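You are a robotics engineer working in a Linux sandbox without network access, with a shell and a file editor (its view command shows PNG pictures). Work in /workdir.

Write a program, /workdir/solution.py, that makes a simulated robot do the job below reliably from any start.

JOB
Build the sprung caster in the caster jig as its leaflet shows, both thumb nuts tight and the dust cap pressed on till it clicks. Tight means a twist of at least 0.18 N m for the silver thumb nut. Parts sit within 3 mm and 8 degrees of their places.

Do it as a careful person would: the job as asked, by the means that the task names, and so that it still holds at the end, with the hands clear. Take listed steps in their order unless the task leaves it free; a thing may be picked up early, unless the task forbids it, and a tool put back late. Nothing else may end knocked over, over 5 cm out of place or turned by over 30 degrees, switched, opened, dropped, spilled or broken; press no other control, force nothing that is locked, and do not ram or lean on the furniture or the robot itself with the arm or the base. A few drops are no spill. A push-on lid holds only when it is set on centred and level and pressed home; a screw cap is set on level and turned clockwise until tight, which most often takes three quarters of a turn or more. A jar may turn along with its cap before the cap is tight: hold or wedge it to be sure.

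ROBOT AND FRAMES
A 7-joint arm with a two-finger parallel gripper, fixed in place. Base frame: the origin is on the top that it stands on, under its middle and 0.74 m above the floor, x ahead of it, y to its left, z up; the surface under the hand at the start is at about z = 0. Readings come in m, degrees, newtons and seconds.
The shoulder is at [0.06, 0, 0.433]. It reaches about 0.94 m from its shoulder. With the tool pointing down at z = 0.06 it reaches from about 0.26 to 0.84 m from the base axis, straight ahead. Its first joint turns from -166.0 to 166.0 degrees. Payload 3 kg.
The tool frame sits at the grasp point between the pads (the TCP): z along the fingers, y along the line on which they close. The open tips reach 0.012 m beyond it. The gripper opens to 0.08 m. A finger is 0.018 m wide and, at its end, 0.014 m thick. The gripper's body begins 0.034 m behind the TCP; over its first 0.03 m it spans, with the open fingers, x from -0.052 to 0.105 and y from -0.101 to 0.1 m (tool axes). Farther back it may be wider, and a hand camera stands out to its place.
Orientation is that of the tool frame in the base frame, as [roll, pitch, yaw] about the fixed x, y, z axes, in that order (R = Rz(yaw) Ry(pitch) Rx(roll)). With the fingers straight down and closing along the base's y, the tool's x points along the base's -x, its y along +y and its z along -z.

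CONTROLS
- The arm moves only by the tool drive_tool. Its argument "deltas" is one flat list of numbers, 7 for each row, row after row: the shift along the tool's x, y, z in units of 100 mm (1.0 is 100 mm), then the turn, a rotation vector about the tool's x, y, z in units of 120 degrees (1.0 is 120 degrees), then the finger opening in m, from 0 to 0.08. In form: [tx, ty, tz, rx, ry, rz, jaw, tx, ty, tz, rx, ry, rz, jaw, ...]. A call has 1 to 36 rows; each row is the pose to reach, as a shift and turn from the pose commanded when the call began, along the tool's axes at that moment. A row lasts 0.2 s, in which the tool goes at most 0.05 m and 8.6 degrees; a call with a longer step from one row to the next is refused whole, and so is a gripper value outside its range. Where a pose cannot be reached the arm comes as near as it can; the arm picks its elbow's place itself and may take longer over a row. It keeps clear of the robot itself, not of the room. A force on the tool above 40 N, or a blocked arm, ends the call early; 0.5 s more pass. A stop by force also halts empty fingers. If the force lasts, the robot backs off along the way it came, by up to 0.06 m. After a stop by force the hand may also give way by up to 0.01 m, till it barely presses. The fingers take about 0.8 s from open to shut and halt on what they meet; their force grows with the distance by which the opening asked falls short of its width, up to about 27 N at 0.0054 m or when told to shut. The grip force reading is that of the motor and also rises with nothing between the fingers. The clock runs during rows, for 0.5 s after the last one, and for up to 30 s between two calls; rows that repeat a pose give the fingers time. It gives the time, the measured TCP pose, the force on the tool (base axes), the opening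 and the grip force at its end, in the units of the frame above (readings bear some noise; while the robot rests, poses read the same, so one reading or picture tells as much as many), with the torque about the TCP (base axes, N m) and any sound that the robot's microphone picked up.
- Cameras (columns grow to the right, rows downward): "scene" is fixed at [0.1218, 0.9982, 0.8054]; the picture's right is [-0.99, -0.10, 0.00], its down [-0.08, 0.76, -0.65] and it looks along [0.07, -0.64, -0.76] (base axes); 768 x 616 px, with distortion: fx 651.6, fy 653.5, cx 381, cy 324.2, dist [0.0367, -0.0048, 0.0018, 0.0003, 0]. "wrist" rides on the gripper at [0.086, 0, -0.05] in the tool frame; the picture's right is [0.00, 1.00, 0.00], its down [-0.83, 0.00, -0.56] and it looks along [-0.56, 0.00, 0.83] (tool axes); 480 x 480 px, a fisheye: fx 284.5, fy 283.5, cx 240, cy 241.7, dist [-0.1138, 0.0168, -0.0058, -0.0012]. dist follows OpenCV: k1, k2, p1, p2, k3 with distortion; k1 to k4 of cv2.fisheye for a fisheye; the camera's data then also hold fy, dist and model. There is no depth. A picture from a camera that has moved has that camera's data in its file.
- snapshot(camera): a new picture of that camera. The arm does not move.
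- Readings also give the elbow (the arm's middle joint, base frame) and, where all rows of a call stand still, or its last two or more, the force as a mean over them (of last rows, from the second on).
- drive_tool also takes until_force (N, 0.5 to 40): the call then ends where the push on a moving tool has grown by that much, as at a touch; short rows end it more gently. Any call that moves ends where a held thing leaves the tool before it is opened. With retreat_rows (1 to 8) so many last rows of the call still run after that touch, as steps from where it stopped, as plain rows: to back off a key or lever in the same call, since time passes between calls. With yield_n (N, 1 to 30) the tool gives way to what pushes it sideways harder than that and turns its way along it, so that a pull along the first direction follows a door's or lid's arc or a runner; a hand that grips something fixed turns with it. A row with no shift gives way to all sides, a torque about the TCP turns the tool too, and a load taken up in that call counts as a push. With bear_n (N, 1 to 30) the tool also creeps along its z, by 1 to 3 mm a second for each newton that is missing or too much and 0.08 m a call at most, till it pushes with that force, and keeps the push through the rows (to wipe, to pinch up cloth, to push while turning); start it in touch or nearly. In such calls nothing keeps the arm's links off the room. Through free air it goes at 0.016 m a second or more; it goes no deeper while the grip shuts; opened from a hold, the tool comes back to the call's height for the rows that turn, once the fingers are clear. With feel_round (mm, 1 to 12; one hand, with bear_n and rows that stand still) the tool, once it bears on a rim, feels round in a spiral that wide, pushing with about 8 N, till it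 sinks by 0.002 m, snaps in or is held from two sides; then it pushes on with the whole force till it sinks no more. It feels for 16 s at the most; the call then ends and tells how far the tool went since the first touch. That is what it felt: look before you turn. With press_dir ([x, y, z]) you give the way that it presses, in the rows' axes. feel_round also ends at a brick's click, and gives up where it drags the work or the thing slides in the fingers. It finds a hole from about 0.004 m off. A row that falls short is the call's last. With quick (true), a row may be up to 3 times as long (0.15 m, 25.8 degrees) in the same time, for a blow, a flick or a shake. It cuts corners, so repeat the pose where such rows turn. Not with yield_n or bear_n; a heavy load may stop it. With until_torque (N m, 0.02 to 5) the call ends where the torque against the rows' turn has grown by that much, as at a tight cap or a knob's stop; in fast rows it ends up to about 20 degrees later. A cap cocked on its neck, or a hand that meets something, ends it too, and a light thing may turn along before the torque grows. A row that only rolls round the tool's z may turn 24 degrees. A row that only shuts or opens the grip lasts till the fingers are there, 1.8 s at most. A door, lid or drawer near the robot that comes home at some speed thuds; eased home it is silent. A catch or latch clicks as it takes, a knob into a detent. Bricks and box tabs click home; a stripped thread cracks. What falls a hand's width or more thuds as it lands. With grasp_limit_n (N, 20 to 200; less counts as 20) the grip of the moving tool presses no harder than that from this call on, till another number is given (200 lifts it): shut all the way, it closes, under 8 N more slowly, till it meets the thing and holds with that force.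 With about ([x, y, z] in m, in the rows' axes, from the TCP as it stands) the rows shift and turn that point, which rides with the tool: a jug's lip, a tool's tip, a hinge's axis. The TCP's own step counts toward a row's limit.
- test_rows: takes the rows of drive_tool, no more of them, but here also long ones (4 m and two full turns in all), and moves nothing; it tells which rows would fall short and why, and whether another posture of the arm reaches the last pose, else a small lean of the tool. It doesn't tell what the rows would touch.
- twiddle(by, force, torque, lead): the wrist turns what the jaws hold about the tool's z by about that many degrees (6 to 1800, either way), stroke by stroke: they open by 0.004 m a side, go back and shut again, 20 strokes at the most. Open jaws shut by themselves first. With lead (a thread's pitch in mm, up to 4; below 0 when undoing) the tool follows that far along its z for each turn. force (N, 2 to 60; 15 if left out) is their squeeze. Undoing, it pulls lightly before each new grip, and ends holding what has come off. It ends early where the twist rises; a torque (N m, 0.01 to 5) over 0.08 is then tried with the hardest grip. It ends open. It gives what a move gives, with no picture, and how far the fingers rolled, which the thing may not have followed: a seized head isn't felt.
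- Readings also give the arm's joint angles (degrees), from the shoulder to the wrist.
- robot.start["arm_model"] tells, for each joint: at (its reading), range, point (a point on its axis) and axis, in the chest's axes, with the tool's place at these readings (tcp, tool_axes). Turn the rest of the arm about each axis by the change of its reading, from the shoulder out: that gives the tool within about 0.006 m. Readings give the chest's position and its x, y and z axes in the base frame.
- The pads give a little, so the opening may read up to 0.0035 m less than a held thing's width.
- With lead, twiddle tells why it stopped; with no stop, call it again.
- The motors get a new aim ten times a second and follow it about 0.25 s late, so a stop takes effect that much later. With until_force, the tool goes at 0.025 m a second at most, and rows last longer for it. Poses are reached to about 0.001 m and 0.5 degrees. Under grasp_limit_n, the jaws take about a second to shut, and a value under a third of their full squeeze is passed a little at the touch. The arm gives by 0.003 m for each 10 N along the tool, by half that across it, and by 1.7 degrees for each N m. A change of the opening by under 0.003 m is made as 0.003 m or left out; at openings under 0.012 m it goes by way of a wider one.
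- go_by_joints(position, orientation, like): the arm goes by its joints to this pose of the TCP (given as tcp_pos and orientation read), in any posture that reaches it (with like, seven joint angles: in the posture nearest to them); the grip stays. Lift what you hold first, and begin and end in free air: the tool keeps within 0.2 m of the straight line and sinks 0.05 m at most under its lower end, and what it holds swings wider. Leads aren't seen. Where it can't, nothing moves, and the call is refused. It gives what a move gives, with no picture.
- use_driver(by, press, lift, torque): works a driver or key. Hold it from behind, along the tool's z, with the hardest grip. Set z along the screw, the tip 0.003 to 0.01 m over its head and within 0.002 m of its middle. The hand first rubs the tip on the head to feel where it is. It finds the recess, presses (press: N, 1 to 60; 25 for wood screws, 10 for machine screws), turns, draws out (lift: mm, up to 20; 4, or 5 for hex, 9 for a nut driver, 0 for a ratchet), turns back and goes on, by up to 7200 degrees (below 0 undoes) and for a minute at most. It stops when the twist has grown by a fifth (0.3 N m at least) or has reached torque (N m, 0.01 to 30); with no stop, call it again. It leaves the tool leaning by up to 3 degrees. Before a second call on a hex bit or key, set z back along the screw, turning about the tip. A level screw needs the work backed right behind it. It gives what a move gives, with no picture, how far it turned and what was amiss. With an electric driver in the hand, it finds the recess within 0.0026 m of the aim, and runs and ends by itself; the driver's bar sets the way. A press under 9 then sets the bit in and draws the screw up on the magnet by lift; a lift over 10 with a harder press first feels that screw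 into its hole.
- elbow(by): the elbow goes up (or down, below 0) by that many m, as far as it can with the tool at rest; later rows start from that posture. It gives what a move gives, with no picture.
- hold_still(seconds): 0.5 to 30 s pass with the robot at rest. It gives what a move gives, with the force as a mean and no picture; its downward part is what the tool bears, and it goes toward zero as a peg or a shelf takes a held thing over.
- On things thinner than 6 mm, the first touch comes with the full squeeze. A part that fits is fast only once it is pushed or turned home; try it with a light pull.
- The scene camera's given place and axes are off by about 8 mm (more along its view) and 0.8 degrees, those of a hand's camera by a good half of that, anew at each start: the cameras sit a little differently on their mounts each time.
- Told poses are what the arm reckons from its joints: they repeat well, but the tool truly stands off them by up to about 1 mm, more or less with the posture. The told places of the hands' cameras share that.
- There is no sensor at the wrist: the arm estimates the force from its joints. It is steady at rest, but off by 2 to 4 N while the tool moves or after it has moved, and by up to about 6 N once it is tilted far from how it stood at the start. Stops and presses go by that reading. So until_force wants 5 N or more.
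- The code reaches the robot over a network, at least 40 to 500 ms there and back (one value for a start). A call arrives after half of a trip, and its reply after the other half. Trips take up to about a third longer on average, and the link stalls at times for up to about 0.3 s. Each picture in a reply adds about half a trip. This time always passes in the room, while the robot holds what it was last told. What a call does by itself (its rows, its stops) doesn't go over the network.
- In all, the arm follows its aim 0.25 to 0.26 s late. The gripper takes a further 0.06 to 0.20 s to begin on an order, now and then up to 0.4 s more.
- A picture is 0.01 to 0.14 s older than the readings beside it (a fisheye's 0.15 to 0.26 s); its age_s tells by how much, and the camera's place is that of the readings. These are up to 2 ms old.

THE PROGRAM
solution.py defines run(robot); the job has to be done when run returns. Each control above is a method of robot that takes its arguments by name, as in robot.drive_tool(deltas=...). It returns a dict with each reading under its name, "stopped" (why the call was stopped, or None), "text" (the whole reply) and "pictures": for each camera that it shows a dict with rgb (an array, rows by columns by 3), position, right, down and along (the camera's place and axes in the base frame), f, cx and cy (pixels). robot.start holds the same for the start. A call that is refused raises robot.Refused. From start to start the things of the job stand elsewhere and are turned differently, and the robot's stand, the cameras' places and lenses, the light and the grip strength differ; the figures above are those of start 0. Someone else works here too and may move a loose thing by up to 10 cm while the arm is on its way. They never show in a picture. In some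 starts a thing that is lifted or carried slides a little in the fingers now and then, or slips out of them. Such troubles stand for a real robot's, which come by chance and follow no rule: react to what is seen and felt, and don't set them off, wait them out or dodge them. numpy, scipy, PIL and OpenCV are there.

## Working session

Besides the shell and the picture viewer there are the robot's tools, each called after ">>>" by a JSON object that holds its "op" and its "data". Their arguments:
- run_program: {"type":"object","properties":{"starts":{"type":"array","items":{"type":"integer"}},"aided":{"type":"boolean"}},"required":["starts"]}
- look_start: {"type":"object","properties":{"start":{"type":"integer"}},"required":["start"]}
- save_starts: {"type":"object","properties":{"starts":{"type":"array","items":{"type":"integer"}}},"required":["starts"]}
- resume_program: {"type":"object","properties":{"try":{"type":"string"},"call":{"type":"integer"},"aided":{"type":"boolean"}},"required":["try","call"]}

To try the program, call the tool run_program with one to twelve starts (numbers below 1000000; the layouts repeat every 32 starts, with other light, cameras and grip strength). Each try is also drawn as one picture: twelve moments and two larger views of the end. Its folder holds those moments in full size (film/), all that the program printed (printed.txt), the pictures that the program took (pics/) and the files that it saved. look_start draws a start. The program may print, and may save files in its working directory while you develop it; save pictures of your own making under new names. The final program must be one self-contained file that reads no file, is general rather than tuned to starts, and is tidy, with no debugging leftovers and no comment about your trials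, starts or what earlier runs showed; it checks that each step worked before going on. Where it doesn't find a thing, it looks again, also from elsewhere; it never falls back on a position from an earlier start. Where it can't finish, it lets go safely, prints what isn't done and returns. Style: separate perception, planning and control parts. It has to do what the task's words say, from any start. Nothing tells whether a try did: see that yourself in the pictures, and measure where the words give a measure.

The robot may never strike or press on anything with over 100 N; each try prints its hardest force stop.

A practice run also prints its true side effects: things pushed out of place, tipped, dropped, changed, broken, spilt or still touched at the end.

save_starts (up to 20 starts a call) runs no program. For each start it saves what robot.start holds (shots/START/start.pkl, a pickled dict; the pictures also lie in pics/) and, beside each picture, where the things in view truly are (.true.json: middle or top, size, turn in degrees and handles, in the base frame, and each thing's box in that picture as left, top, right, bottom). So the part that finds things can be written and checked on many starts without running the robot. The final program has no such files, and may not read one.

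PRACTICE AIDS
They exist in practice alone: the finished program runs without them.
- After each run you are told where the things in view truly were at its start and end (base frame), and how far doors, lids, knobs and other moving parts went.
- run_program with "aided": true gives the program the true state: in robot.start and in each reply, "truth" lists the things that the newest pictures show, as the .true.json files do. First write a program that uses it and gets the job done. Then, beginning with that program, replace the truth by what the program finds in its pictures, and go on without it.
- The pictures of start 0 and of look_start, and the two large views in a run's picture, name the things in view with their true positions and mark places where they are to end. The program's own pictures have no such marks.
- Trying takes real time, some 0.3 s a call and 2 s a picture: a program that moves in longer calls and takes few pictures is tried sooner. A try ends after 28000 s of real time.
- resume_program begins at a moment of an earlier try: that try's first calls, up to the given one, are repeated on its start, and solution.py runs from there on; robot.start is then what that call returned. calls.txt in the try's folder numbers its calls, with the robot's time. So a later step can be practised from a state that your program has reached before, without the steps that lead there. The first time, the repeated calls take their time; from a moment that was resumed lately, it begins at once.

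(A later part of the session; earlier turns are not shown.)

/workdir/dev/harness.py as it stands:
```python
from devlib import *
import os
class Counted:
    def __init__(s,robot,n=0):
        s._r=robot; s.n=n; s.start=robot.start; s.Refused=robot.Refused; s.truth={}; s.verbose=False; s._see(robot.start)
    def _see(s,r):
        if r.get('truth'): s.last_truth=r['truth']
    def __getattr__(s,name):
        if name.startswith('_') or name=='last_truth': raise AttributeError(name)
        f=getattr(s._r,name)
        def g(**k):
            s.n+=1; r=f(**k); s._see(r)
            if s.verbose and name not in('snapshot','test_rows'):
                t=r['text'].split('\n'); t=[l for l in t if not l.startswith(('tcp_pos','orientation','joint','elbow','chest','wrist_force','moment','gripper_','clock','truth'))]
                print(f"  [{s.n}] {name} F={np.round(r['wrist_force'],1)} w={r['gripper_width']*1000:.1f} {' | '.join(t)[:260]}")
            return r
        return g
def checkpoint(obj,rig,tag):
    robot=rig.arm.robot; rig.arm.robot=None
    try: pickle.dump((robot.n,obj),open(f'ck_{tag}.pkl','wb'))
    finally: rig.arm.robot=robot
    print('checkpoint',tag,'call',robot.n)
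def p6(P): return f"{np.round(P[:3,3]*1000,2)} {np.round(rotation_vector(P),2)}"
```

```bash
cd /workdir; cat src/60_routes.py src/65_grips.py src/70_arm.py
```

```text
# =============================================================================
# Planning: routes and places to look from
# =============================================================================

ROW_TIME, ROW_TURN = 0.2, 8.0
CAMERA_PLACE, CAMERA_TILT = np.array([0.086, 0.0, -0.05]), 34.2


def line(start, end, speed):
    """The rows of a straight move."""
    turning = np.linalg.norm(rotation_vector(inverse(start) @ end)) / ROW_TURN
    count = int(np.ceil(max(distance(start[:3, 3], end[:3, 3]) / (speed * ROW_TIME), turning, 1) - 1e-6))
    return [between(start, end, (k + 1) / count) for k in range(count)]


def looking_at(point, facing, pitch, slant, range_):
    """The tool's pose from which the camera sees the point that far off, slant degrees from straight down."""
    hand = hand_pose((0, 0, 0), facing, pitch)
    sight = apply(turn("z", facing) @ turn("y", -slant), -UP)
    return pose(np.asarray(point) - range_ * sight - apply(hand, CAMERA_PLACE)) @ hand


def in_sight(bench, tool, points, farthest):
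    """Which of the points the hand's camera would show well: from above, not too far off and with nothing in front."""
    camera = tool @ pose(CAMERA_PLACE) @ turn("y", -CAMERA_TILT)
    sight = apply(inverse(camera), points)
    length = np.linalg.norm(sight, axis=1)
    seen = (sight[:, 2] > 0.72 * length) & (sight[:, 0] > -0.22 * length) & (length < farthest)
    seen &= camera[2, 3] - points[:, 2] > 0.75 * length
    for shape, where in bench.blockers():
        seen[seen] = ~shape.hides(apply(inverse(where), points[seen]), apply(inverse(where), camera[:3, 3]))
    return seen


def roof_corners(heights):
    """Where the lowest profile that bends only downward, and is nowhere under these heights, has its corners."""
    corners = [0]
    while corners[-1] < len(heights) - 1:
        ahead = heights[corners[-1] + 1:] - heights[corners[-1]]
        slopes = ahead / np.arange(1, len(ahead) + 1)
        corners.append(corners[-1] + 1 + np.flatnonzero(slopes > slopes.max() - 1e-9)[-1])
    return corners


@lru_cache(None)
def ways_to_look(range_, slant):
    """Tool poses that look at the origin, and a cost for how far each is from the wished view along x."""
    options = [(looking_at((0, 0, 0), swing, pitch, slant + flatter, range_ + farther),
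                abs(swing) / 60 + abs(pitch) / 25 + flatter / 15 + farther / 0.04)
               for swing in range(-180, 180, 30) for pitch in (0, -15, 15, -30) for flatter in (0, 15, 30)
               for farther in (0, 0.04, 0.09) if -18 < CAMERA_TILT - pitch - slant - flatter < 34]
    return np.array([tool for tool, _ in options]), np.array([cost for _, cost in options])


def cheapest(costs):
    """The indices of the finite costs, the lowest first."""
    order = np.argsort(costs, kind="stable")
    return order[np.isfinite(costs[order])]


class Router:
    """Finds ways for the hand that the arm can follow and that touch nothing."""

    SPEED = 0.2

    def __init__(self, kinematics):
        self.kinematics = kinematics

    def _polar(self, tool):
        """Radius, bearing, height, twist and lean: in these terms a straight line swings round the shoulder."""
        kin = self.kinematics
        bearing, twist = kin.bearing(tool[:3, 3]), kin.twist(tool)
        lean = rotation_vector(inverse(hand_pose((0, 0, 0), bearing + twist)) @ pose(axes=tool[:3, :3]))
        return np.array([distance(tool[:2, 3], kin.shoulder[:2]), bearing, tool[2, 3], twist, *lean])

    def _cartesian(self, polar):
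        radius, bearing, height, twist = polar[:, :4].T
        tools = np.tile(hand_pose(self.kinematics.shoulder * [1, 1, 0], 0), (len(polar), 1, 1))
        facing = Rotation.from_rotvec(np.outer(bearing + twist, UP), degrees=True).as_matrix()
        tools[:, :3, :3] = facing @ tools[:, :3, :3] @ Rotation.from_rotvec(polar[:, 4:], degrees=True).as_matrix()
        return moved(tools, np.column_stack([radius * np.cos(np.radians(bearing)), radius * np.sin(np.radians(bearing)), height]))

    def _steps(self, a, b, length, degrees):
        """Even steps from a to b in polar terms, none of which shifts or turns the hand by more than that."""
        tools = self._cartesian(np.linspace(a, b, 11))
        shifts = distance(tools[1:, :3, 3], tools[:-1, :3, 3])
        turns = Rotation.from_matrix(tools[1:, :3, :3] @ tools[:-1, :3, :3].transpose(0, 2, 1)).magnitude()
        count = int(np.ceil(10 * max(shifts.max() / length, np.degrees(turns.max()) / degrees) - 1e-6))
        return np.linspace(a, b, count + 1)[1:]

    def _over_things(self, obstacles, stops, opening, load, squeeze):
        """The corners of a way through the stops that is raised as far as it must be.

        With squeeze, it may pass things closely near its ends, which lets it leave the foot of a wall.
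        """
        legs = [stops[:1]] + [self._steps(a, b, 0.01, 4) for a, b in zip(stops, stops[1:])]
        way = np.vstack(legs)
        room = obstacles.headroom(self._cartesian(way), opening, WIDE, load)
        if squeeze:
            ends = np.r_[:min(4, len(way)), -min(4, len(way)):0]
            room[ends] = obstacles.headroom(self._cartesian(way[ends]), opening, TIGHT, load) - WIDE[1]
        heights = way[:, 2] + np.ceil(np.maximum(-room, 0) / 0.01) * 0.01
        corners = roof_corners(heights)
        way[:, 2] = np.interp(np.arange(len(way)), corners, heights[corners])
        return way[np.union1d(corners, np.cumsum([len(leg) for leg in legs]) - 1)]

    def routes(self, obstacles, start, goal, opening, load=None):
        """Clear ways from start to goal as rows, the most direct first."""
        a, b = self._polar(start), self._polar(goal)
        detours = [[], *([[np.clip(p[0], near, far), p[1], max(p[2], low), p[3], *p[4:] * leaning] for p in (a, b)]
                         for near, far, low, leaning in ((0.33, 0.70, 0, 1), (0.36, 0.62, 0.15, 0)))]
        options = []
        for squeeze in (False, True):
            for rank, vias in enumerate(detours):
                corners = self._over_things(obstacles, np.array([a, *vias, b]), opening, load, squeeze)
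                options.append((rank + 2 * squeeze + corners[:, 2].max() / 0.05, corners))
        for _, corners in sorted(options, key=lambda option: option[0]):
            stops = [a, *corners, b]
            rows = np.vstack([self._steps(p, q, self.SPEED * ROW_TIME, ROW_TURN) for p, q in zip(stops, stops[1:])] + [b])
            path = self._cartesian(rows)
            if np.isfinite(obstacles.strain(self.kinematics, path[1:] if len(path) > 1 else path)).all():
                yield list(path)

    def rate_views(self, obstacles, tools, costs, opening):
        """The costs of looking from these poses, with the arm's strain added; infinite where the hand has no room."""
        costs = np.where(obstacles.headroom(tools, opening, WIDE) > 0.005, costs, np.inf)
        free = np.isfinite(costs)
        costs[free] += obstacles.strain(self.kinematics, tools[free])
        return costs

    def viewpoints(self, obstacles, point, facing, range_, slant, opening):
        """Tool poses that give a clear sight of the point, those nearest to the wished view first."""
        tools, costs = ways_to_look(range_, slant)
        tools = pose(point) @ turn("z", facing) @ tools
        surround = point + np.vstack([np.column_stack([circle(0.015, count=6), np.zeros(6)]), [0, 0, 0]])
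        sight = (tools[:, :3, :3] @ CAMERA_PLACE + tools[:, :3, 3])[:, None, None] - surround[:, None]
        rays = surround[:, None] + np.linspace(0.15, 0.9, 16)[:, None] * sight
        hidden = (rays[..., 2] < obstacles.relief(BARE).under(rays)).any(2).mean(1)
        return tools[cheapest(self.rate_views(obstacles, tools, costs + 6 * hidden, opening))]

    def lookouts(self, obstacles, start, points, range_, opening):
        """Tool poses from which many of the points show, the most rewarding first, each with those that it shows."""
        kin = self.kinematics
        aims = points[np.unique(np.round(points[:, :2] / (0.25 * range_)), axis=0, return_index=True)[1]]
        stances = ((0, 10, 10), (0, -10, 30), (70, 10, 10), (-70, 10, 10), (110, 0, 25), (-100, 0, 25))
        tools = np.array([looking_at(aim, kin.bearing(aim) + twist, pitch, slant, range_)
                          for aim in aims for twist, pitch, slant in stances])
        effort = 4 + 4 * distance(start[:3, 3], tools[:, :3, 3]) + np.abs(kin.twist(tools) - kin.twist(start)) / 100
        effort = self.rate_views(obstacles, tools, effort, opening)
        options = [(in_sight(obstacles.bench, tools[k], points, 1.3 * range_), k) for k in cheapest(effort)]
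        return [(tools[k], seen) for seen, k in sorted(options, key=lambda option: -option[0].sum() / effort[option[1]])]


# =============================================================================
# Planning: how to take hold of a part and where to let go of it
# =============================================================================

# For round parts: the width, the height on the axis where the pads meet it, and how far that spot
# may lie beyond the TCP, the best first (mm).
ROUND_GRIPS = {
    "spacer": (14.2, 0, (8, 10)), "bearing": (21.2, 0, (8, 10, 11.5)), "tube": (12.5, 0, (7, 9, 10.5)),
    "wheel": (57.4, 0, (5, 7)), "bumper": (21.2, 8, (2, 6, 9)), "nut": (25.2, 3, (5, 7, 9)),
    "barrel": (31.4, 0, (3, 6)), "cap": (31.2, 3.5, (3, 6)),
}
# For the others: the width, the spot between the pads, the headings of the lines they may close on, the depths, a cost.
OTHER_GRIPS = {
    "studded leg": [(72.2, (31.0, 9.0, 42), [16.2], (0, 8), 0), (34.5, (64.9, 5.0, 38), [102.5], (0, 5), 1)]
                   + [(7.7, (*stud, 45), range(0, 180, 15), (0,), 4) for stud in (AXLE, PIVOT)],
    "plain leg": [(48.5, (33.0, 3.2, 3), [95.5], (6, 8, 10.6), 0)],
    "crown": [(30.0, (22, 0, 28), [90], (5, 0), 0)],
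}
HOVER = 0.05


class Grip:
    """A way to hold a part: the tool's pose in the part's frame. Grips of one style differ only by a turn about a round part's axis."""

    def __init__(self, tool, width, cost, style):
        self.tool, self.width, self.cost, self.style = tool, width * MM, cost, style
        self.wide = min(self.width + 0.012, 0.08)
        self.loose = min(self.width + 0.006, 0.08)


def pinches(width, spot, closing, depths, cost, name):
    """The grips that close on a spot along that heading, with the hand pitched in any way."""
    return [Grip(hand_pose(np.array(spot) * MM, closing - 90, pitch) @ shift(z=-depth * MM), width, cost + 0.3 * order,
                 (name, pitch, depth)) for pitch in range(-170, 181, 10) for order, depth in enumerate(depths)]


@lru_cache(None)
def grips(kind):
    """Every grip on this kind of part."""
    if kind not in ROUND:
        return [grip for width, spot, closings, depths, cost in OTHER_GRIPS[kind] for closing in closings for flip in (0, 180)
                for grip in pinches(width, spot, closing + flip, depths, cost, (spot, closing + flip))]
    width, height, depths = ROUND_GRIPS[kind]
    length = np.ptp(SHAPES[kind].points[:, 2]) / MM
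    across = [grip for closing in range(0, 360, 15) for grip in pinches(width, (0, 0, height), closing, depths, 0, "across")]
    endways = [Grip(turn("x", side) @ grip.tool, length, grip.cost, ("endways", side, grip.style[2]))
               for side in (-90, 90) for grip in pinches(length, (0, 0, 0), 90, depths, 1, None)]
    return across + endways


def way_in(tools):
    """The upward direction along which the open fingers pass on both sides of a part."""
    return unit(UP - tools[..., :3, 1] * tools[..., 2:3, 1])


def awkwardness(kinematics, tools):
    """A cost for leaning and twisting the hand; infinite where it would lean too far."""
    lean, roll = angle_between(tools[:, :3, 2], -UP), np.abs(90 - angle_between(tools[:, :3, 1], UP))
    twist = kinematics.twist(tools)
    cost = lean / 15 + roll / 10 + np.abs(twist - 25) / 200 + np.maximum(np.abs(twist - 45) - 115, 0) / 15
    return np.where((lean < 65) & (roll < 32), cost, np.inf)


class Plan:
    """A grip, the part's pose as that grip reckons it, and goals for the part, the best first.

    A goal is a pose and how far before it the hand must stop. The pose is in the frame of the
    part's seat or, if the plan only parks the part on the bench, in the base frame.
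    """

    def __init__(self, where, grip, goals, parks=False):
        self.where, self.grip, self.goals, self.parks = where, grip, goals, parks


class GripPlanner:
    """Plans the moving of one part to its seat, by way of a free place on the bench if need be."""

    def __init__(self, kinematics, bench, thing, seat):
        self.kinematics, self.bench, self.thing, self.seat = kinematics, bench, thing, seat
        self.others = Obstacles(bench, (thing,))

    def _rate(self, obstacles, tools, openings, ways, length, costs):
        """Add to the costs of these poses, which the hand comes to from that far along their ways; infinite where it can't."""
        costs = costs + awkwardness(self.kinematics, tools)
        openings, ways = np.broadcast_to(openings, len(tools)), np.broadcast_to(ways, (len(tools), 3))
        trials = [(TIGHT, share, np.inf) for share in (0, 0.2, 0.45, 0.7, 1)] + [(FAIR, 0, 2.0), (ROOMY, 0, 0.6)]
        for margin, share, penalty in trials:
            left = np.isfinite(costs)
            room = obstacles.headroom(moved(tools[left], ways[left] * length * share), openings[left], margin)
            costs[left] += np.where(room < -1e-4, penalty, 0)
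        for share in (0, 1):
            left = np.isfinite(costs)
            costs[left] += obstacles.strain(self.kinematics, moved(tools[left], ways[left] * length * share)) / 2
        return costs

    @cached_property
    def picks(self):
        """The cost, the part's pose and the grip for every way to take the part, the best first."""
        options = [(where, grip) for where in alike_poses(self.thing.kind, self.thing.pose) for grip in grips(self.thing.kind)]
        tools = np.array([where @ grip.tool for where, grip in options])
        costs = np.array([grip.cost for _, grip in options])
        for failed in self.thing.failed_grips:
            costs += 3 * (np.abs(tools - failed)[:, :3, 1:3].max((1, 2)) < 0.4)
        costs = self._rate(Obstacles(self.bench), tools, [grip.wide for _, grip in options], way_in(tools), HOVER, costs)
        return [(costs[k], *options[k]) for k in cheapest(costs)]

    def _seatings(self, styles):
        """For each of these styles of grip, the cost, the grip and the shortfall of every way to seat the part, the best first."""
        home, way = self.bench.home(self.seat)
        options = [grip for grip in grips(self.thing.kind) if grip.style in styles and (home @ grip.tool)[2, 2] < -0.6
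                   and (self.thing.kind != "nut" or grip.style[:2] == ("across", 0))]
        if not options:
            return {}
        tools, loose = home @ np.array([grip.tool for grip in options]), [grip.loose for grip in options]
        rooms = [self.others.headroom(tools, opening, TIGHT) for opening in (loose, [grip.width + 0.002 for grip in options])]
        short = -np.min(rooms, 0, initial=0)
        costs = np.where(short <= self.seat.drop + 1e-4, short / 0.02, np.inf)
        short[short < 0.001] = 0
        costs = self._rate(self.others, moved(tools, np.outer(short, UP)), loose, way, self.seat.lead + 0.012, costs)
        seatings = {}
        for k in cheapest(costs):
            seatings.setdefault(options[k].style, []).append((costs[k], options[k], short[k]))
        return seatings

    def direct(self):
        """Plans that bring the part straight to its seat, the best first."""
        seatings = self._seatings({grip.style for _, _, grip in self.picks})
        picks = [pick for pick in self.picks if pick[2].style in seatings]
        for _, where, grip in sorted(picks, key=lambda pick: pick[0] + seatings[pick[2].style][0][0]):
            yield Plan(where, grip, [(alike.tool @ inverse(grip.tool), short) for _, alike, short in seatings[grip.style]])

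    @cached_property
    def _free_places(self):
        """Places on the bare bench, well within reach, the roomiest first."""
        spacing = 0.005
        grid = np.stack(np.meshgrid(np.arange(-0.44, 0.56, spacing), np.arange(BENCH_FRONT, 0.3, spacing), [0]), -1)[:, :, 0]
        places = apply(self.bench.jig, grid) * [1, 1, 0]
        heights = np.pad(self.others.relief(BARE).under(places)[1:-1, 1:-1], 1, constant_values=0.01)
        heights[distance(places, self.bench.jig[:3, 3]) < 0.07] = 0.1
        gap, gap_to_tall = (ndimage.distance_transform_edt(heights <= limit) * spacing for limit in (0, 0.035))
        merit = np.minimum(gap, 0.07) + np.minimum(gap_to_tall, 0.13) - 0.1 * distance(places, self.bench.jig[:3, 3])
        radius = distance(places[..., :2], self.kinematics.shoulder[:2])
        merit[(radius < 0.33) | (radius > 0.64) | (gap < self.thing.shape.radius + 0.015)] = -np.inf
        chosen = []
        while len(chosen) < 10 and np.isfinite(merit.max()):
            chosen.append(places.reshape(-1, 3)[merit.argmax()])
            merit[distance(places, chosen[-1]) < 0.04] = -np.inf
        return chosen

    def _parkings(self, grip, pitch):
        """Goals that stand the part on the bench with the hand pitched so, the best first."""
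        held = hand_pose((0, 0, 0), 0, pitch) @ inverse(grip.tool)
        outline = apply(held, self.thing.shape.points)
        held = moved(held, [*-outline.mean(0)[:2], -outline[:, 2].min()])
        short = max(TIGHT[1] - apply(held @ grip.tool, hand_points(round(grip.wide, 3)))[:, 2].min(), 0)
        if short > 0.003 or not self._free_places:
            return []
        facings = np.arange(-90, 181, 30)
        targets = np.array([pose(place) @ turn("z", self.kinematics.bearing(place) + facing) @ held
                            for place in self._free_places for facing in facings])
        costs = np.repeat(np.arange(len(self._free_places)) * 0.3, len(facings))
        costs = self._rate(self.others, moved(targets @ grip.tool, short * UP), grip.wide, UP, HOVER, costs)
        return [(targets[k], short) for k in cheapest(costs)]

    def _pitches(self, grip):
        """Pitches of the hand for setting the part down, each with a cost for how it would topple and come to lie."""
        wanted, options = self.bench.home(self.seat)[0][2, :3], []
        for pitch in range(-50, 71, 10):
            up = (hand_pose((0, 0, 0), 0, pitch) @ inverse(grip.tool))[2, :3]
            rest = settled(self.thing.kind, up)
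            amiss, fall = (tilt_between(self.thing.kind, rest, other) for other in (wanted, up))
            options.append((amiss / 10 + fall / 8 + abs(pitch) / 60, pitch))
        return options

    def by_parking(self):
        """Plans that set the part down again, within easy reach and as near to the right way up as can be."""
        best_of_style = {grip.style: (cost, where, grip) for cost, where, grip in reversed(self.picks)}
        options = [(cost + more, where, grip, pitch) for cost, where, grip in best_of_style.values()
                   for more, pitch in self._pitches(grip)]
        for _, where, grip, pitch in sorted(options, key=lambda option: option[0]):
            goals = self._parkings(grip, pitch)
            if goals:
                yield Plan(where, grip, goals, parks=True)

    def resting_places(self, grip):
        """Goals for setting down the part that is held so."""
        return next(filter(None, (self._parkings(grip, pitch) for _, pitch in sorted(self._pitches(grip)))), [])


# =============================================================================
# Control: moving the arm and the gripper
# =============================================================================

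class Setback(Exception):
    """A step didn't work, but may be tried again."""


class Arm:
    """The robot's controls in terms of poses in the base frame."""

    MAX_ROWS = 36

    def __init__(self, robot):
        self.robot = robot
        self.kinematics = Kinematics(robot.start)
        self.clicked = False
        self._note(robot.start)
        self.aim = self.tool
        self.jaw = float(np.clip(self.width, 0, 0.08))

    def _note(self, reading):
        self.reading = reading
        self.tool = measured_pose(reading)
        self.width = reading["gripper_width"]
        self.force = np.array(reading["wrist_force"])
        self.joints = np.radians(reading["joint angles"])
        self.clicked |= any(sound in str(reading.get("heard")) for sound in ("snap", "click"))
        return reading

    def act(self, control, **arguments):
        """Call a control that moves the arm by itself."""
        reading = self._note(getattr(self.robot, control)(**arguments))
        self.aim = self.tool
        return reading

    def picture(self, camera):
        return self.robot.snapshot(camera=camera)["pictures"][camera]

    def _deltas(self, path):
        deltas, turned = [], np.zeros(3)
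        for step in (inverse(self.aim) @ p for p in path):
            short_way = rotation_vector(step)
            turned = min((short_way, short_way - 360 * unit(short_way)), key=lambda way: distance(way, turned))
            deltas += [*(step[:3, 3] * 10), *(turned / 120), self.jaw]
        return [float(value) for value in deltas]

    def drive(self, path, **options):
        """Go through these poses, one a row. Returns why the arm stopped early, or None."""
        for first in range(0, len(path), self.MAX_ROWS):
            rows = path[first:first + self.MAX_ROWS]
            reading = self._note(self.robot.drive_tool(deltas=self._deltas(rows), **options))
            gap = inverse(rows[-1]) @ self.tool
            astray = np.linalg.norm(gap[:3, 3]) > 0.012 or np.linalg.norm(rotation_vector(gap)) > 4
            if reading["stopped"] or astray or "bear_n" in options:
                self.aim = self.tool
                return reading["stopped"] or ("fell short" if astray and "bear_n" not in options else None)
            self.aim = rows[-1]
        return None

    def can_drive(self, path):
        """Ask the robot whether it would get through these poses."""
        picked = np.unique(np.linspace(0, len(path) - 1, min(len(path), 30)).round().astype(int))
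        try:
            reply = self.robot.test_rows(deltas=self._deltas([path[k] for k in picked]))
        except self.robot.Refused:
            return True
        return "would fall short" not in reply["text"]

    def change_posture(self, joints):
        """Take up these joint angles, which leave the tool where it is."""
        try:
            self.act("go_by_joints", position=list(self.reading["tcp_pos"]), orientation=list(self.reading["orientation"]),
                     like=np.degrees(joints).tolist())
        except self.robot.Refused:
            self.act("elbow", by=0.3)

    def move(self, target, speed=0.15, rest=0, **options):
        return self.drive(line(self.aim, target, speed) + [target] * rest, **options)

    def grip(self, opening, **options):
        """Set the fingers' opening and wait for them."""
        self.jaw = float(np.clip(opening, 0, 0.08))
        self.drive([self.aim] * 3, **options)
        return self.width
```

```bash
cd /workdir; cat src/75_rig.py src/80_scout.py src/85_handler.py src/90_job.py
```

```text
class Rig:
    """The arm with its cameras, moving about the bench without touching anything."""

    def __init__(self, robot):
        self.arm = Arm(robot)
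        self.router = Router(self.arm.kinematics)
        self.correction = np.eye(4)
        self.bench = None
        self.held, self.in_hand = None, None

    @property
    def opening(self):
        return max(self.arm.jaw, self.arm.width)

    def obstacles(self):
        return Obstacles(self.bench, (self.held,))

    def headroom(self, tools):
        return self.obstacles().headroom(tools, self.opening, WIDE, self.load())

    def load(self):
        return None if self.held is None else apply(self.in_hand, self.held.shape.points)

    def snap(self, point=None):
        """A picture from where the hand is; given the point that it is about, the things round that count as blockers."""
        view = hand_view(self.arm.picture("wrist"), self.arm.tool, self.arm.width, self.correction)
        if self.bench is not None:
            view.blockers += self.bench.blockers() + ([] if point is None else self.bench.neighbours(point))
        return view

    def _straighten(self, may_rise):
        """Bring the elbow and the wrist back to their plain posture if they have wandered. Tells whether it did."""
        arm, kinematics = self.arm, self.arm.kinematics
        for rise in (0, 0.04, 0.08, 0.14) if may_rise else (0,):
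            plain = kinematics.solve(moved(arm.aim, rise * UP))[0]
            if not (np.abs(plain - arm.joints)[[2, 4]] > np.radians([15, 30] if may_rise else [25, 50])).any():
                continue
            swaying = kinematics.chain(np.linspace(arm.joints, kinematics.solve(arm.aim)[0] if rise else plain, 9))[0]
            if np.isfinite(swaying).all() and self.headroom(moved(swaying, rise * UP)).min() > 0.01:
                if rise:
                    arm.move(moved(arm.aim, rise * UP), rest=1)
                arm.change_posture(plain)
                return True
        return False

    def travel(self, goal, onward=()):
        """Go to the goal, if there is a clear way from which the arm could also go onward. Tells whether it went."""
        arm = self.arm
        if self.held is None:
            self._straighten(may_rise=False)
        for last_try in (False, True):
            paths = list(islice(self.router.routes(self.obstacles(), arm.aim, goal, self.opening, self.load()), 3))
            for path in paths:
                if arm.can_drive(path + list(onward)):
                    stop = arm.drive(path + [goal])
                    if stop:
                        raise Setback(f"the arm stopped on its way: {stop}")
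                    return True
            if last_try or not paths or not self._straighten(may_rise=True):
                return False

    def look(self, point, facing=None, range_=0.17, slant=10.0):
        """A picture of the point from the best place that the hand can get to."""
        facing = heading(-self.arm.aim[:3, 0]) if facing is None else facing
        for tool in self.router.viewpoints(self.obstacles(), point, facing, range_, slant, self.opening)[:10]:
            if self.travel(tool):
                return self.snap(point)
        raise Setback("there is no place to look from")

    def sweep(self, points, range_):
        """Pictures, one after the other, that between them show nearly all of these points."""
        enough = 0.01 * len(points)
        while len(points) > enough:
            lookouts = self.router.lookouts(self.obstacles(), self.arm.aim, points, range_, self.opening)
            seen = next((seen for tool, seen in lookouts[:10] if seen.sum() > enough / 2 and self.travel(tool)), None)
            if seen is None:
                return
            points = points[~seen]
            yield self.snap()

    def calibrate(self):
        """Look at the jig from several sides, to learn its pose and how the hand's camera sits. Tells whether that worked."""
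        top = apply(self.bench.jig, [0, 0, JIG_TOP * MM])
        bearing = self.arm.kinematics.bearing(top)
        views = []
        for twist, pitch, slant, range_ in ((0, 0, 20, 0.2), (-70, -15, 40, 0.19), (-70, 25, 0, 0.17), (0, 25, 10, 0.16),
                                            (20, -15, 45, 0.2), (80, 20, 5, 0.17), (120, 0, 25, 0.18)):
            tool = looking_at(top, bearing + twist, pitch, slant, range_)
            if self.headroom(tool)[0] > 0 and self.travel(tool):
                views.append(self.snap())
        if len(views) < 4:
            return False
        correction, jig, support = calibrate(views, self.bench.jig)
        if support > 0.5:
            self.correction, self.bench.jig = correction, jig
        return support > 0.5


# =============================================================================
# Control: looking for things
# =============================================================================

class Scout:
    """Finds things with the cameras and keeps the record of the bench up to date."""

    WHOLE_BENCH = (-0.46, 0.6, BENCH_FRONT, 0.3)

    def __init__(self, rig):
        self.rig = rig

    def _spot_jig(self):
        """The jig's pose from the better of the two cameras' pictures, or None."""
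        found = []
        for view in (View(self.rig.arm.picture("scene")), self.rig.snap()):
            where, support = find_jig(view, pose(view.at_height(view.centre, 0)), 0.35, 180)
            top = view.at_height(view.project(apply(where, UP * JIG_TOP * MM)), JIG_TOP * MM)
            found.append((support, shift(*top[:2]) @ turn("z", heading(where[:3, 0]))))
        support, where = max(found, key=lambda f: f[0])
        return where if support > 0.4 else None

    def find_jig(self):
        """Find and measure the jig; if it doesn't show, draw the hand back and look other ways."""
        rig, arm = self.rig, self.rig.arm
        bearing = arm.kinematics.bearing(arm.tool[:3, 3])
        aloft = arm.kinematics.shoulder * [1, 1, 0] + apply(turn("z", bearing), [0.33, 0, 0.38])
        for twist in (None, 0, 70, -70, 130):
            if twist is not None:
                arm.move(pose(arm.aim[:3, 3] * [1, 1, 0] + aloft * UP, arm.aim[:3, :3]))
                arm.move(hand_pose(aloft, bearing + twist), rest=2)
            jig = self._spot_jig()
            if jig is not None:
                rig.bench = Bench(jig)
                if rig.calibrate():
                    return
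        raise Setback("the jig can't be found")

    def survey(self):
        bench = self.rig.bench
        views = list(self.rig.sweep(bench.spots(WORK_AREA), 0.33))
        if views:
            take_stock(bench, views)

    def inspect(self, thing):
        """Close pictures that bear the part out, with its pose renewed from them, or None."""
        rig, middle = self.rig, thing.middle
        views = [rig.look(middle)]
        if thing.steady and track(thing, views, (10, 8, 6, 4, 3, 2, 2)):
            return views
        facing = heading(-rig.arm.aim[:3, 0])
        views.append(rig.look(middle, facing + (-80 if rig.arm.kinematics.twist(rig.arm.aim) > 30 else 80), 0.15, 35))
        found = [Sighting(rig.bench, views, thing.kind, thing.pose), examine(rig.bench, views, thing.kind, middle)]
        sighting = max(filter(None, found), key=lambda s: s.merit)
        if sighting.merit < 0.5:
            return None
        thing.pose, thing.steady = sighting.pose, sighting.flat
        return views

    def search(self, kind):
        """Look for the missing parts of this kind: round the place where one was last seen, then farther afield."""
        bench = self.rig.bench
        nearby = [(bench.area_round(bench.last_seen[kind], 0.15), 0.22)] if kind in bench.last_seen else []
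        for area, range_ in nearby + [(WORK_AREA, 0.25), (self.WHOLE_BENCH, 0.33)]:
            views = list(self.rig.sweep(bench.spots(area), range_))
            for sighting in sightings(bench, views, kind, area) if views else []:
                thing = Thing(kind, sighting.pose, steady=False)
                if self.inspect(thing):
                    bench.things.append(thing)
                if bench.missing(kind) <= 0:
                    return

    def locate(self, kind):
        """A loose part of this kind, freshly seen from close by, and the pictures of it."""
        bench = self.rig.bench
        for attempt in range(4):
            if bench.missing(kind) > 0:
                self.search(kind)
            if not bench.loose(kind):
                break
            thing = min(bench.loose(kind), key=lambda t: distance(t.middle, bench.jig[:3, 3]))
            views = self.inspect(thing)
            if views:
                return thing, views
            if attempt == 0:
                self.survey()
            else:
                bench.lose(thing, thing.middle)
        raise Setback(f"no {kind} can be found")

    def check(self, thing, seat):
        """How far the part that was just let go stands out of its seat, and the pictures that show it."""
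        rig, bench = self.rig, self.rig.bench
        middle = apply(bench.home(seat)[0], thing.shape.middle)
        thing.pose, views = bench.home(seat)[0], []
        for attempt in range(3):
            views.append(rig.look(middle, heading(-rig.arm.aim[:3, 0]) + 90, 0.15, 35) if attempt else rig.snap(middle))
            gap, where, support = gap_in_seat(bench, views, seat)
            if support > 0.45 and (gap < 0.002 or attempt):
                thing.pose, thing.steady = where, gap < 0.002
                return gap, views
        bench.lose(thing, middle)
        raise Setback(f"the {seat.name} doesn't show in its seat")


# =============================================================================
# Control: handling the parts
# =============================================================================

class Handler:
    """Takes parts, sets them down, puts them into their seats and fastens them."""

    PITCH, TIGHT = 1.25, 0.25

    def __init__(self, rig):
        self.rig, self.arm = rig, rig.arm
        self.grip = None

    def _move(self, target, speed, **options):
        """A move that has to go through."""
        stop = self.arm.move(target, speed, **options)
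        if stop:
            raise Setback(f"the hand was held up: {stop}")

    def _rise(self):
        arm = self.arm
        way = way_in(arm.aim)
        arm.move(pose(way * 0.02) @ arm.aim, 0.04)
        arm.move(pose(way * (HOVER - 0.02)) @ arm.aim, rest=2)

    def _check_hold(self):
        """Make sure that the part is still between the fingers."""
        rig = self.rig
        if self.arm.width < self.grip.width - 0.006:
            thing, rig.held = rig.held, None
            rig.bench.lose(thing, self.arm.tool[:3, 3])
            raise Setback(f"the {thing.kind} has slipped out of the fingers")

    def _follow(self, thing, views):
        views.append(self.rig.snap(thing.middle))
        if not track(thing, views):
            thing.steady = False
            raise Setback(f"the {thing.kind} is not where it was")

    def grasp(self, thing, grip, views):
        """Close the fingers on the part. Tells whether the hand could get to it at all."""
        rig, arm = self.rig, self.arm
        way = way_in(thing.pose @ grip.tool)

        def tool(height):
            return pose(way * height) @ thing.pose @ grip.tool

        self.grip, arm.jaw = grip, grip.wide
        if not rig.travel(tool(HOVER), onward=[tool(0)]):
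            return False
        self._follow(thing, views)
        try:
            self._move(tool(0.03), 0.1, rest=1)
            self._move(tool(0), 0.025, rest=2, until_force=10)
            self._follow(thing, views)
            if abs(arm.grip(0) - grip.width) > 0.004:
                raise Setback(f"the fingers closed to {arm.width / MM:.1f} mm, which is not the {thing.kind}")
        except Setback:
            thing.steady = False
            arm.grip(grip.wide)
            self._rise()
            raise
        in_hand = inverse(arm.tool) @ thing.pose
        centred = shift(y=-apply(in_hand, grip.tool[:3, 3])[1]) @ in_hand
        rig.held = thing
        rig.in_hand, _ = track_in_hand(thing.shape, rig.snap(thing.middle), centred, (1, 1, 0.1, 0.5, 0.3, 1.5))
        return True

    def lift(self):
        self.rig.bench.empty_holders.add(self.rig.held.holder)
        self._rise()
        self._check_hold()

    def release(self):
        """Let go and draw the hand clear, with the wrist turned well back from its stops."""
        rig, arm = self.rig, self.arm
        rig.held.pose = arm.tool @ rig.in_hand
        arm.grip(self.grip.loose)
        rig.held = None
        self._rise()
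        wrist = np.degrees(arm.joints[6])
        if not -185 < wrist < 95:
            arm.move(arm.aim @ turn("z", np.clip(wrist, -150, 60) - wrist), rest=2)

    def _look_at_load(self):
        """Take a picture and renew from it how the part sits in the fingers."""
        rig = self.rig
        self._check_hold()
        view = rig.snap()
        rig.in_hand, support = track_in_hand(rig.held.shape, view, rig.in_hand, (0.3, 0.3, 1.5, 0.3, 2, 0.3))
        view.blockers.append((rig.held.shape, view.tool @ rig.in_hand))
        return view

    def park(self, target):
        """Stand the part on the bench in that pose."""
        rig, arm, thing = self.rig, self.arm, self.rig.held

        def tool(height):
            return pose(UP * height) @ target @ inverse(rig.in_hand)

        if not rig.travel(tool(HOVER), onward=[tool(0)]):
            raise Setback("there is no way to the free place")
        self._look_at_load()
        self._move(tool(0.005), 0.06, rest=1)
        arm.move(tool(-0.002), 0.004, until_force=6)
        self._check_hold()
        thing.steady = False
        self.release()

    def _seat_tool(self, seat, plan, gap):
        """The tool's pose with the part that far out of its seat."""
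        home, way = self.rig.bench.home(seat)
        return pose(way * gap) @ home @ plan.target @ inverse(self.rig.in_hand)

    def _gap(self, seat):
        home, way = self.rig.bench.home(seat)
        return float((self.arm.tool @ self.rig.in_hand - home)[:3, 3] @ way)

    def _line_up(self, seat, plan):
        """Bring the part in front of its seat, and measure both from there."""
        rig = self.rig
        if not rig.travel(self._seat_tool(seat, plan, seat.lead + 0.012), onward=[self._seat_tool(seat, plan, plan.short)]):
            raise Setback(f"there is no way to the {seat.name}'s seat")
        view = self._look_at_load()
        if rig.bench.fitted():
            track_assembly(rig.bench, [view])
        self._move(self._seat_tool(seat, plan, seat.lead + 0.002), 0.03, rest=1)

    def push(self, seat, plan):
        """Slide the part in, slowly wherever it may touch. Tells whether it got as far as it should."""
        bottom = plan.short or seat.bottom
        legs = [(seat.lead - 0.005, 0.004), (bottom + 0.004, 0.01), (bottom - (0.001 if plan.short else seat.play), 0.003)]
        for gap, speed in legs:
            if gap < self._gap(seat) and self.arm.move(self._seat_tool(seat, plan, gap), speed, until_force=seat.force):
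                break
        self._check_hold()
        return self._gap(seat) < bottom + 0.003

    def insert(self, seat, plan):
        for _ in range(3):
            self._line_up(seat, plan)
            if self.push(seat, plan):
                return
            self.arm.move(self._seat_tool(seat, plan, seat.lead + 0.012), 0.03)
        raise Setback(f"the {seat.name} jams")

    def _twist(self, degrees, torque):
        """Turn the gripped nut slowly clockwise. Tells whether it stood up to that torque."""
        arm = self.arm
        return bool(arm.drive([arm.aim @ turn("z", a) for a in np.arange(2, degrees + 1, 2)], until_torque=torque))

    def screw(self):
        """Run the nut down and tighten it. Tells whether it then withstands the test torque."""
        arm = self.arm
        for _ in range(8):
            arm.act("twiddle", by=720, force=15, torque=0.22, lead=self.PITCH)
            if arm.reading["stopped"]:
                arm.jaw = arm.width
                wrist = np.degrees(arm.joints[6])
                arm.move(arm.aim @ turn("z", min(wrist, 50) - wrist))
                arm.grip(0)
                self._twist(30, 0.45)
                if self._twist(20, self.TIGHT):
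                    return True
        return False

    def press(self, seat, plan):
        """Press the cap on, harder and harder. Tells whether it clicked."""
        arm = self.arm
        for force in (14, 20, 28):
            arm.move(self._seat_tool(seat, plan, self._gap(seat) - 0.01), 0.004, until_force=force)
            if arm.clicked:
                return True
        return False

    def recover(self, seat):
        """After a setback, set down whatever the hand still holds."""
        rig = self.rig
        if rig.held is not None:
            self._check_hold()
            target = GripPlanner(rig.router, rig.bench, rig.held, seat).resting_place(self.grip)
            if target is None:
                raise Setback("there is no free place on the bench")
            self.park(target)


# =============================================================================
# The job
# =============================================================================

class Job:
    """Builds the caster, seat after seat."""

    def __init__(self, robot):
        self.rig = Rig(robot)
        self.scout, self.handler = Scout(self.rig), Handler(self.rig)
        self.plans = {}

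    def _pick_up(self, thing, seat, views):
        planner = GripPlanner(self.rig.router, self.rig.bench, thing, seat)
        for plan in chain(planner.direct(), islice(planner.by_parking(), 8)):
            thing.pose = plan.where
            if self.handler.grasp(thing, plan.grip, views):
                self.handler.lift()
                return plan
        raise Setback(f"the hand can't get at the {thing.kind}")

    def _fasten(self, seat, plan):
        if seat.kind == "nut":
            return self.handler.screw()
        return self.handler.press(seat, plan) if seat.kind == "cap" else True

    def _fit(self, thing, seat, plan):
        """Put the held part into its seat and see that it is home; grip it and try again if it is not."""
        self.rig.arm.clicked = False
        self.handler.insert(seat, plan)
        for _ in range(3):
            fast = self._fasten(seat, plan)
            self.handler.release()
            gap, views = self.scout.check(thing, seat)
            if fast and gap < 0.002:
                thing.seat, self.plans[seat] = seat, plan
                return
            if plan.short or not self.handler.grasp(thing, plan.grip, views):
                break
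            self.handler.push(seat, plan)
        raise Setback(f"the {seat.name} doesn't go home")

    def fill(self, seat):
        for _ in range(8):
            try:
                self.handler.recover(seat)
                thing, views = self.scout.locate(seat.kind)
                plan = self._pick_up(thing, seat, views)
                if plan.parks:
                    self.handler.park(plan.target)
                else:
                    return self._fit(thing, seat, plan)
            except Setback as setback:
                print(f"{seat.name}: {setback}")
        raise Setback(f"the {seat.name} could not be fitted")

    def build(self):
        self.scout.find_jig()
        self.scout.survey()
        for seat in SEATS:
            self.fill(seat)


def run(robot):
    job = Job(robot)
    try:
        job.build()
        print("The caster is built.")
    except (Setback, robot.Refused) as reason:
        print(f"Not finished: {reason}")
```

```bash
cd /workdir; ls runs/035_start49 runs/035_start49/film; cat dev/topview.py; cat dev/t_plan.py; cat dev/tracing.py
```

```text
runs/035_start49:
calls.txt
ck00.pkl
film
film.png
log.txt
pics
printed.txt
solution.py
v002.pkl
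v005.pkl
v008.pkl
v011.pkl
v014.pkl
v017.pkl
v020.pkl
v023.pkl
v026.pkl
v029.pkl
v032.pkl
v035.pkl
v039.pkl
v042.pkl
v045.pkl
v055.pkl
v065.pkl
v075.pkl

runs/035_start49/film:
00_0s.png
01_7s.png
02_13s.png
03_26s.png
04_34s.png
05_46s.png
06_62s.png
07_76s.png
08_81s.png
09_94s.png
10_99s.png
11_107s.png
from t_why import *
def top(b,centre,half=.2,size=400,tools=(),label=''):
    c=Chart(centre,half,2*half/size); P=c.points(0)[:size,:size]; h=Relief(b).under(P)
    im=cv2.applyColorMap((255*np.clip(h/.11,0,1)**.6).astype(np.uint8),cv2.COLORMAP_TURBO); im[h<=0]=235
    r=distance(P[...,:2],(0,0)); im[(np.abs(r-.26)<c.cell/2)|(np.abs(r-.84)<c.cell/2)]=0
    im[apply(inverse(b.jig),P)[...,1]<BENCH_FRONT]//=2
    for T,op in tools:
        for blk in HAND_BODY[:2]+finger_blocks(op):
            q=((apply(T,block_surface(blk,500))[:,:2]-c.corner)/c.cell).astype(np.int32); cv2.polylines(im,[cv2.convexHull(q)],True,(255,0,255),1)
    im=np.ascontiguousarray(im[::-1]); cv2.putText(im,label,(4,16),0,.55,(0,0,0),2); return im
if __name__=='__main__':
    ims=[]
    for a in sys.argv[1:]:
        s,nm=a.split(':'); b,kin=bench_for(int(s)); th,seat=upto(b,next(x.name for x in SEATS if x.name.startswith(nm)))
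        tools=[(th.pose@g.tool,g.wide) for g in grips(th.kind) if g.style[1]==0][:1] if th.kind not in ROUND else []
        ims.append(top(b,th.middle,.2,380,tools,a)); cv2.circle(ims[-1],(190,190),3,(0,0,0),-1)
    cv2.imwrite('v.png',mont(ims,4))
from data import *
BS=pickle.load(open('/workdir/dev/benches.pkl','rb'))
def bench_for(s):
    start=pickle.load(open(f'/workdir/shots/{s}/start.pkl','rb')); J,things=BS[s]; b=Bench(J)
    for k,P in things:
        if not any(t.kind==k and distance(t.pose[:3,3],P[:3,3])<.01 for t in b.things): b.things.append(Thing(k,P))
    if not b.loose('leaflet'): b.things.append(Thing('leaflet',J@shift(.05,.40)))
    return b,Kinematics(start)
def sty(g): return f"{g.style[0] if g.style[0]=='endways' else ''}p{g.style[1]}d{g.style[2]}"+('1stud' if g.width<.01 else '')
if __name__=='__main__':
  for s in [int(a) for a in sys.argv[1:]] or range(32):
    b,kin=bench_for(s); out=[]; t0=time.time()
    for seat in SEATS:
        th=b.loose(seat.kind)[0]; note=''
        for k in range(4):
            P=GripPlanner(kin,b,th,seat); d=next(P.direct(),None)
            if d:
                g=d.grip; c=next(c for c,w,gg in P.picks if gg is g and w is d.where)
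                if note or c>3.2 or angle_between((d.where@g.tool)[:3,2],-UP)>25: out.append(f'{seat.name}:{note}{sty(g)} c{c:.1f}')
                break
            p=next(P.by_parking(),None)
            if p is None: out.append(f'{seat.name}:{note}**NONE{len(P.picks)}** at {th.middle.round(3)}'); break
            T=p.goals[0][0]; th.pose=T@turn_onto(settled(th.kind,T[2,:3]),T[2,:3]); th.pose=set_on_floor(b,th.shape,pose(axes=th.pose[:3,:3]),th.middle)
            note+=f'park({sty(p.grip)},t{angle_between(T[:3,2],UP):.0f})'
        else: out.append(f'{seat.name}:{note}**LOOP**')
        th.pose=b.home(seat)[0]; th.seat=seat
    print(s,'; '.join(out),f'{time.time()-t0:.0f}s',flush=True)
"""dev only: logs what the job does, saves views and checkpoints"""
import lib
from harness import *
import traceback
LOG=[]; STATE={}
T0=time.time()
def log(*a):
    R=STATE['R']; print(f"[{R.n} t{STATE['rig'].arm.reading['clock']:.0f}]",*a,file=STATE['f'],flush=True)
def mm(v): return np.round(np.asarray(v)*1000,1)
def dp(A,B,shape=None):
    m=np.zeros(3) if shape is None else shape.middle
    return f"d{mm(apply(B,m)-apply(A,m))} r{np.round(rotation_vector(B@inverse(A)),1)}"
def tru(kind,near):
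    c=[t for t in getattr(STATE['R'],'last_truth',[]) if KINDS.get(t['name'])==kind]
    if not c: return ''
    t=min(c,key=lambda t:distance(t['centre'],near)); return f" TRUE{mm(t['centre']-near)} tilt {t['tilt']}"
def wrap(owner,name,after=None,before=None):
    f=getattr(owner,name)
    def g(*a,**k):
        b=before(*a,**k) if before else None
        t=time.time()
        try: r=f(*a,**k)
        except Setback as e:
            if after: log(name,'!!',e)
            raise
        if after:
            m=after(r,b,*a,**k)
            if m is not None: log(name,m,f'({time.time()-t:.0f}s)' if time.time()-t>8 else '')
        return r
    setattr(owner,name,g)
def vn(views): return 'v'+','.join(str(getattr(v,'number','?')) for v in views)
def snapped(v,b,rig,point=None):
    v.number=STATE['R'].n
    pickle.dump(dict(tool=v.tool,width=rig.arm.width,corr=rig.correction,point=point,jig=rig.bench and rig.bench.jig,colour=rig.bench and rig.bench.colour,
        held=rig.held and rig.held.kind,in_hand=rig.in_hand,things=rig.bench and [(t.kind,t.pose,t.seat and t.seat.name,t is rig.held) for t in rig.bench.things]),open(f'v{v.number:03d}.pkl','wb'))
def install():
    if STATE.get('installed'): return
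    STATE['installed']=1
    wrap(Rig,'snap',snapped)
    wrap(Rig,'calibrate',lambda r,b,rig:f'{r} {p6(rig.correction)}')
    wrap(Rig,'travel',lambda r,b,rig,goal,onward=():None if r else f'NO WAY to {mm(goal[:3,3])} twist {rig.arm.kinematics.twist(goal):.0f} lean {angle_between(goal[:3,2],-UP):.0f}')
    real_test=Counted.__getattr__
    def spy(s,name):
        f=real_test(s,name)
        if name!='test_rows': return f
        def g(**k):
            r=f(**k)
            if 'would fall short' in r['text']: log('test_rows',np.degrees(STATE['rig'].arm.joints).round(),len(k['deltas'])//7,r['text'][18:170])
            return r
        return g
    Counted.__getattr__=spy
    wrap(Arm,'change_posture',lambda r,b,arm,j:f'{b} -> {np.degrees(arm.joints).round()}',lambda arm,j:np.degrees(arm.joints).round())
    wrap(Arm,'drive',lambda r,b,arm,path,**k:None if not r and not arm.reading.get('heard') else f"{str(r)[:70]} F{arm.force} w{arm.width*1000:.1f} {k} {arm.reading.get('heard') or ''} {[l for l in arm.reading['text'].splitlines() if 'hardest' in l]}")
    wrap(Arm,'act',lambda r,b,arm,c,**k:f"{c} {r.get('fingers rolled')} {r['stopped']} z{arm.tool[2,3]*1000:.1f} j7 {np.degrees(arm.joints[6]):.0f} {r.get('heard') or ''}")
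    wrap(lib,'take_stock',lambda r,b,bench,views:vn(views)+' '+'; '.join(f'{t.kind} {mm(t.middle)}{tru(t.kind,t.middle)}' for t in bench.things if t.holder is None and t.seat is None))
    wrap(lib,'sightings',lambda r,b,bench,views,kind,area:f"{kind} {[(round(float(s.merit),2),mm(s.middle).round().tolist()) for s in r]}")
    wrap(lib,'track',lambda r,b,t,views,*a:f"{t.kind} {vn(views)} {r} {dp(b,t.pose,t.shape)} s{support_for(t.shape,views[-1],t.pose):.2f}{tru(t.kind,t.middle)}",lambda t,*a:t.pose)
    wrap(Scout,'inspect',lambda r,b,s,t:f"{t.kind} {r and vn(r)} {dp(b,t.pose,t.shape)} at {mm(t.middle)} tilt {angle_between(t.pose[:3,2],UP):.0f} steady {t.steady} s{r and round(fit(t.shape,r,t.pose,(.1,)*6,(2,))[1],2)}{tru(t.kind,t.middle)}",lambda s,t:t.pose)
    wrap(lib,'track_assembly',lambda r,b,bench,views:f"{vn(views)} {dp(b,bench.pose_of('studded leg'))} s{r:.2f}",lambda bench,views:bench.pose_of('studded leg'))
    wrap(lib,'track_in_hand',lambda r,b,shape,view,ih,*a:f"{vn([view])} {dp(ih,r[0],shape)} s{r[1]:.2f}"+tru(STATE['rig'].held.kind,apply(view.tool@r[0],shape.middle)))
    wrap(lib,'gap_in_seat',lambda r,b,bench,views,seat:f"{seat.name} {vn(views)} gap {r[0]*1000:.1f} {dp(bench.home(seat)[0],r[1])} s{r[2]:.2f}{tru(seat.kind,apply(r[1],SHAPES[seat.kind].middle))}")
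    wrap(Handler,'grasp',lambda r,b,h,t,g,v:f"{t.kind} {r} style {g.style} w{h.arm.width*1000:.1f} twist {h.arm.kinematics.twist(h.arm.tool):.0f} lean {angle_between(h.arm.tool[:3,2],-UP):.0f}")
    wrap(Handler,'push',lambda r,b,h,seat,plan:f"{seat.name} {r} gap {h._gap(seat)*1000:.1f} short {plan.short*1000:.0f} twist {h.arm.kinematics.twist(h.arm.tool):.0f} F{h.arm.force}")
    wrap(Handler,'park',lambda r,b,h,*a:'done')
    wrap(Handler,'_twist',lambda r,b,h,d,t:f'{t} {r} turned {np.degrees(h.arm.joints[6]-b):.0f}',lambda h,d,t:h.arm.joints[6])
    wrap(Handler,'_check_hold',lambda *a:None)
    def ck(job,seat):
        log('=====',seat.name,f'real {time.time()-T0:.0f} cpu {time.process_time():.0f}'); R=job.rig.arm.robot; job.rig.arm.robot=None
        try: pickle.dump((R.n,job,SEATS),open(f'ck{SEATS.index(seat):02d}.pkl','wb'))
        finally: job.rig.arm.robot=R
    def budget(scout,kind):
        STATE['searches']=STATE.get('searches',0)+1
        if STATE['searches']>3: raise RuntimeError('too many searches')
    wrap(Scout,'search',lambda r,b,s,k:k,budget)
    wrap(Job,'fill',lambda *a:None,ck)
def begin(robot,job=None,n=0):
    install(); R=STATE['R']=Counted(robot,n); STATE['f']=open('log.txt','a')
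    if job is None: job=Job(R)
    job.rig.arm.robot=R; STATE['rig']=job.rig
    return job
def traced_run(robot):
    t0=time.time(); job=begin(robot); Job.__init__=lambda s,r:s.__dict__.update(job.__dict__)
    try: lib.run(STATE['R'])
    except Exception: log(traceback.format_exc()); print(traceback.format_exc()[-300:])
    log('END'); print(f'real {time.time()-t0:.0f}s cpu {time.process_time():.0f}s')
def resumed(robot,path):
    n,job,seats=pickle.load(open(path,'rb')); SEATS[:]=seats
    for t in job.rig.bench.things: t.shape=SHAPES[t.kind]
    return begin(robot,job,n)
```

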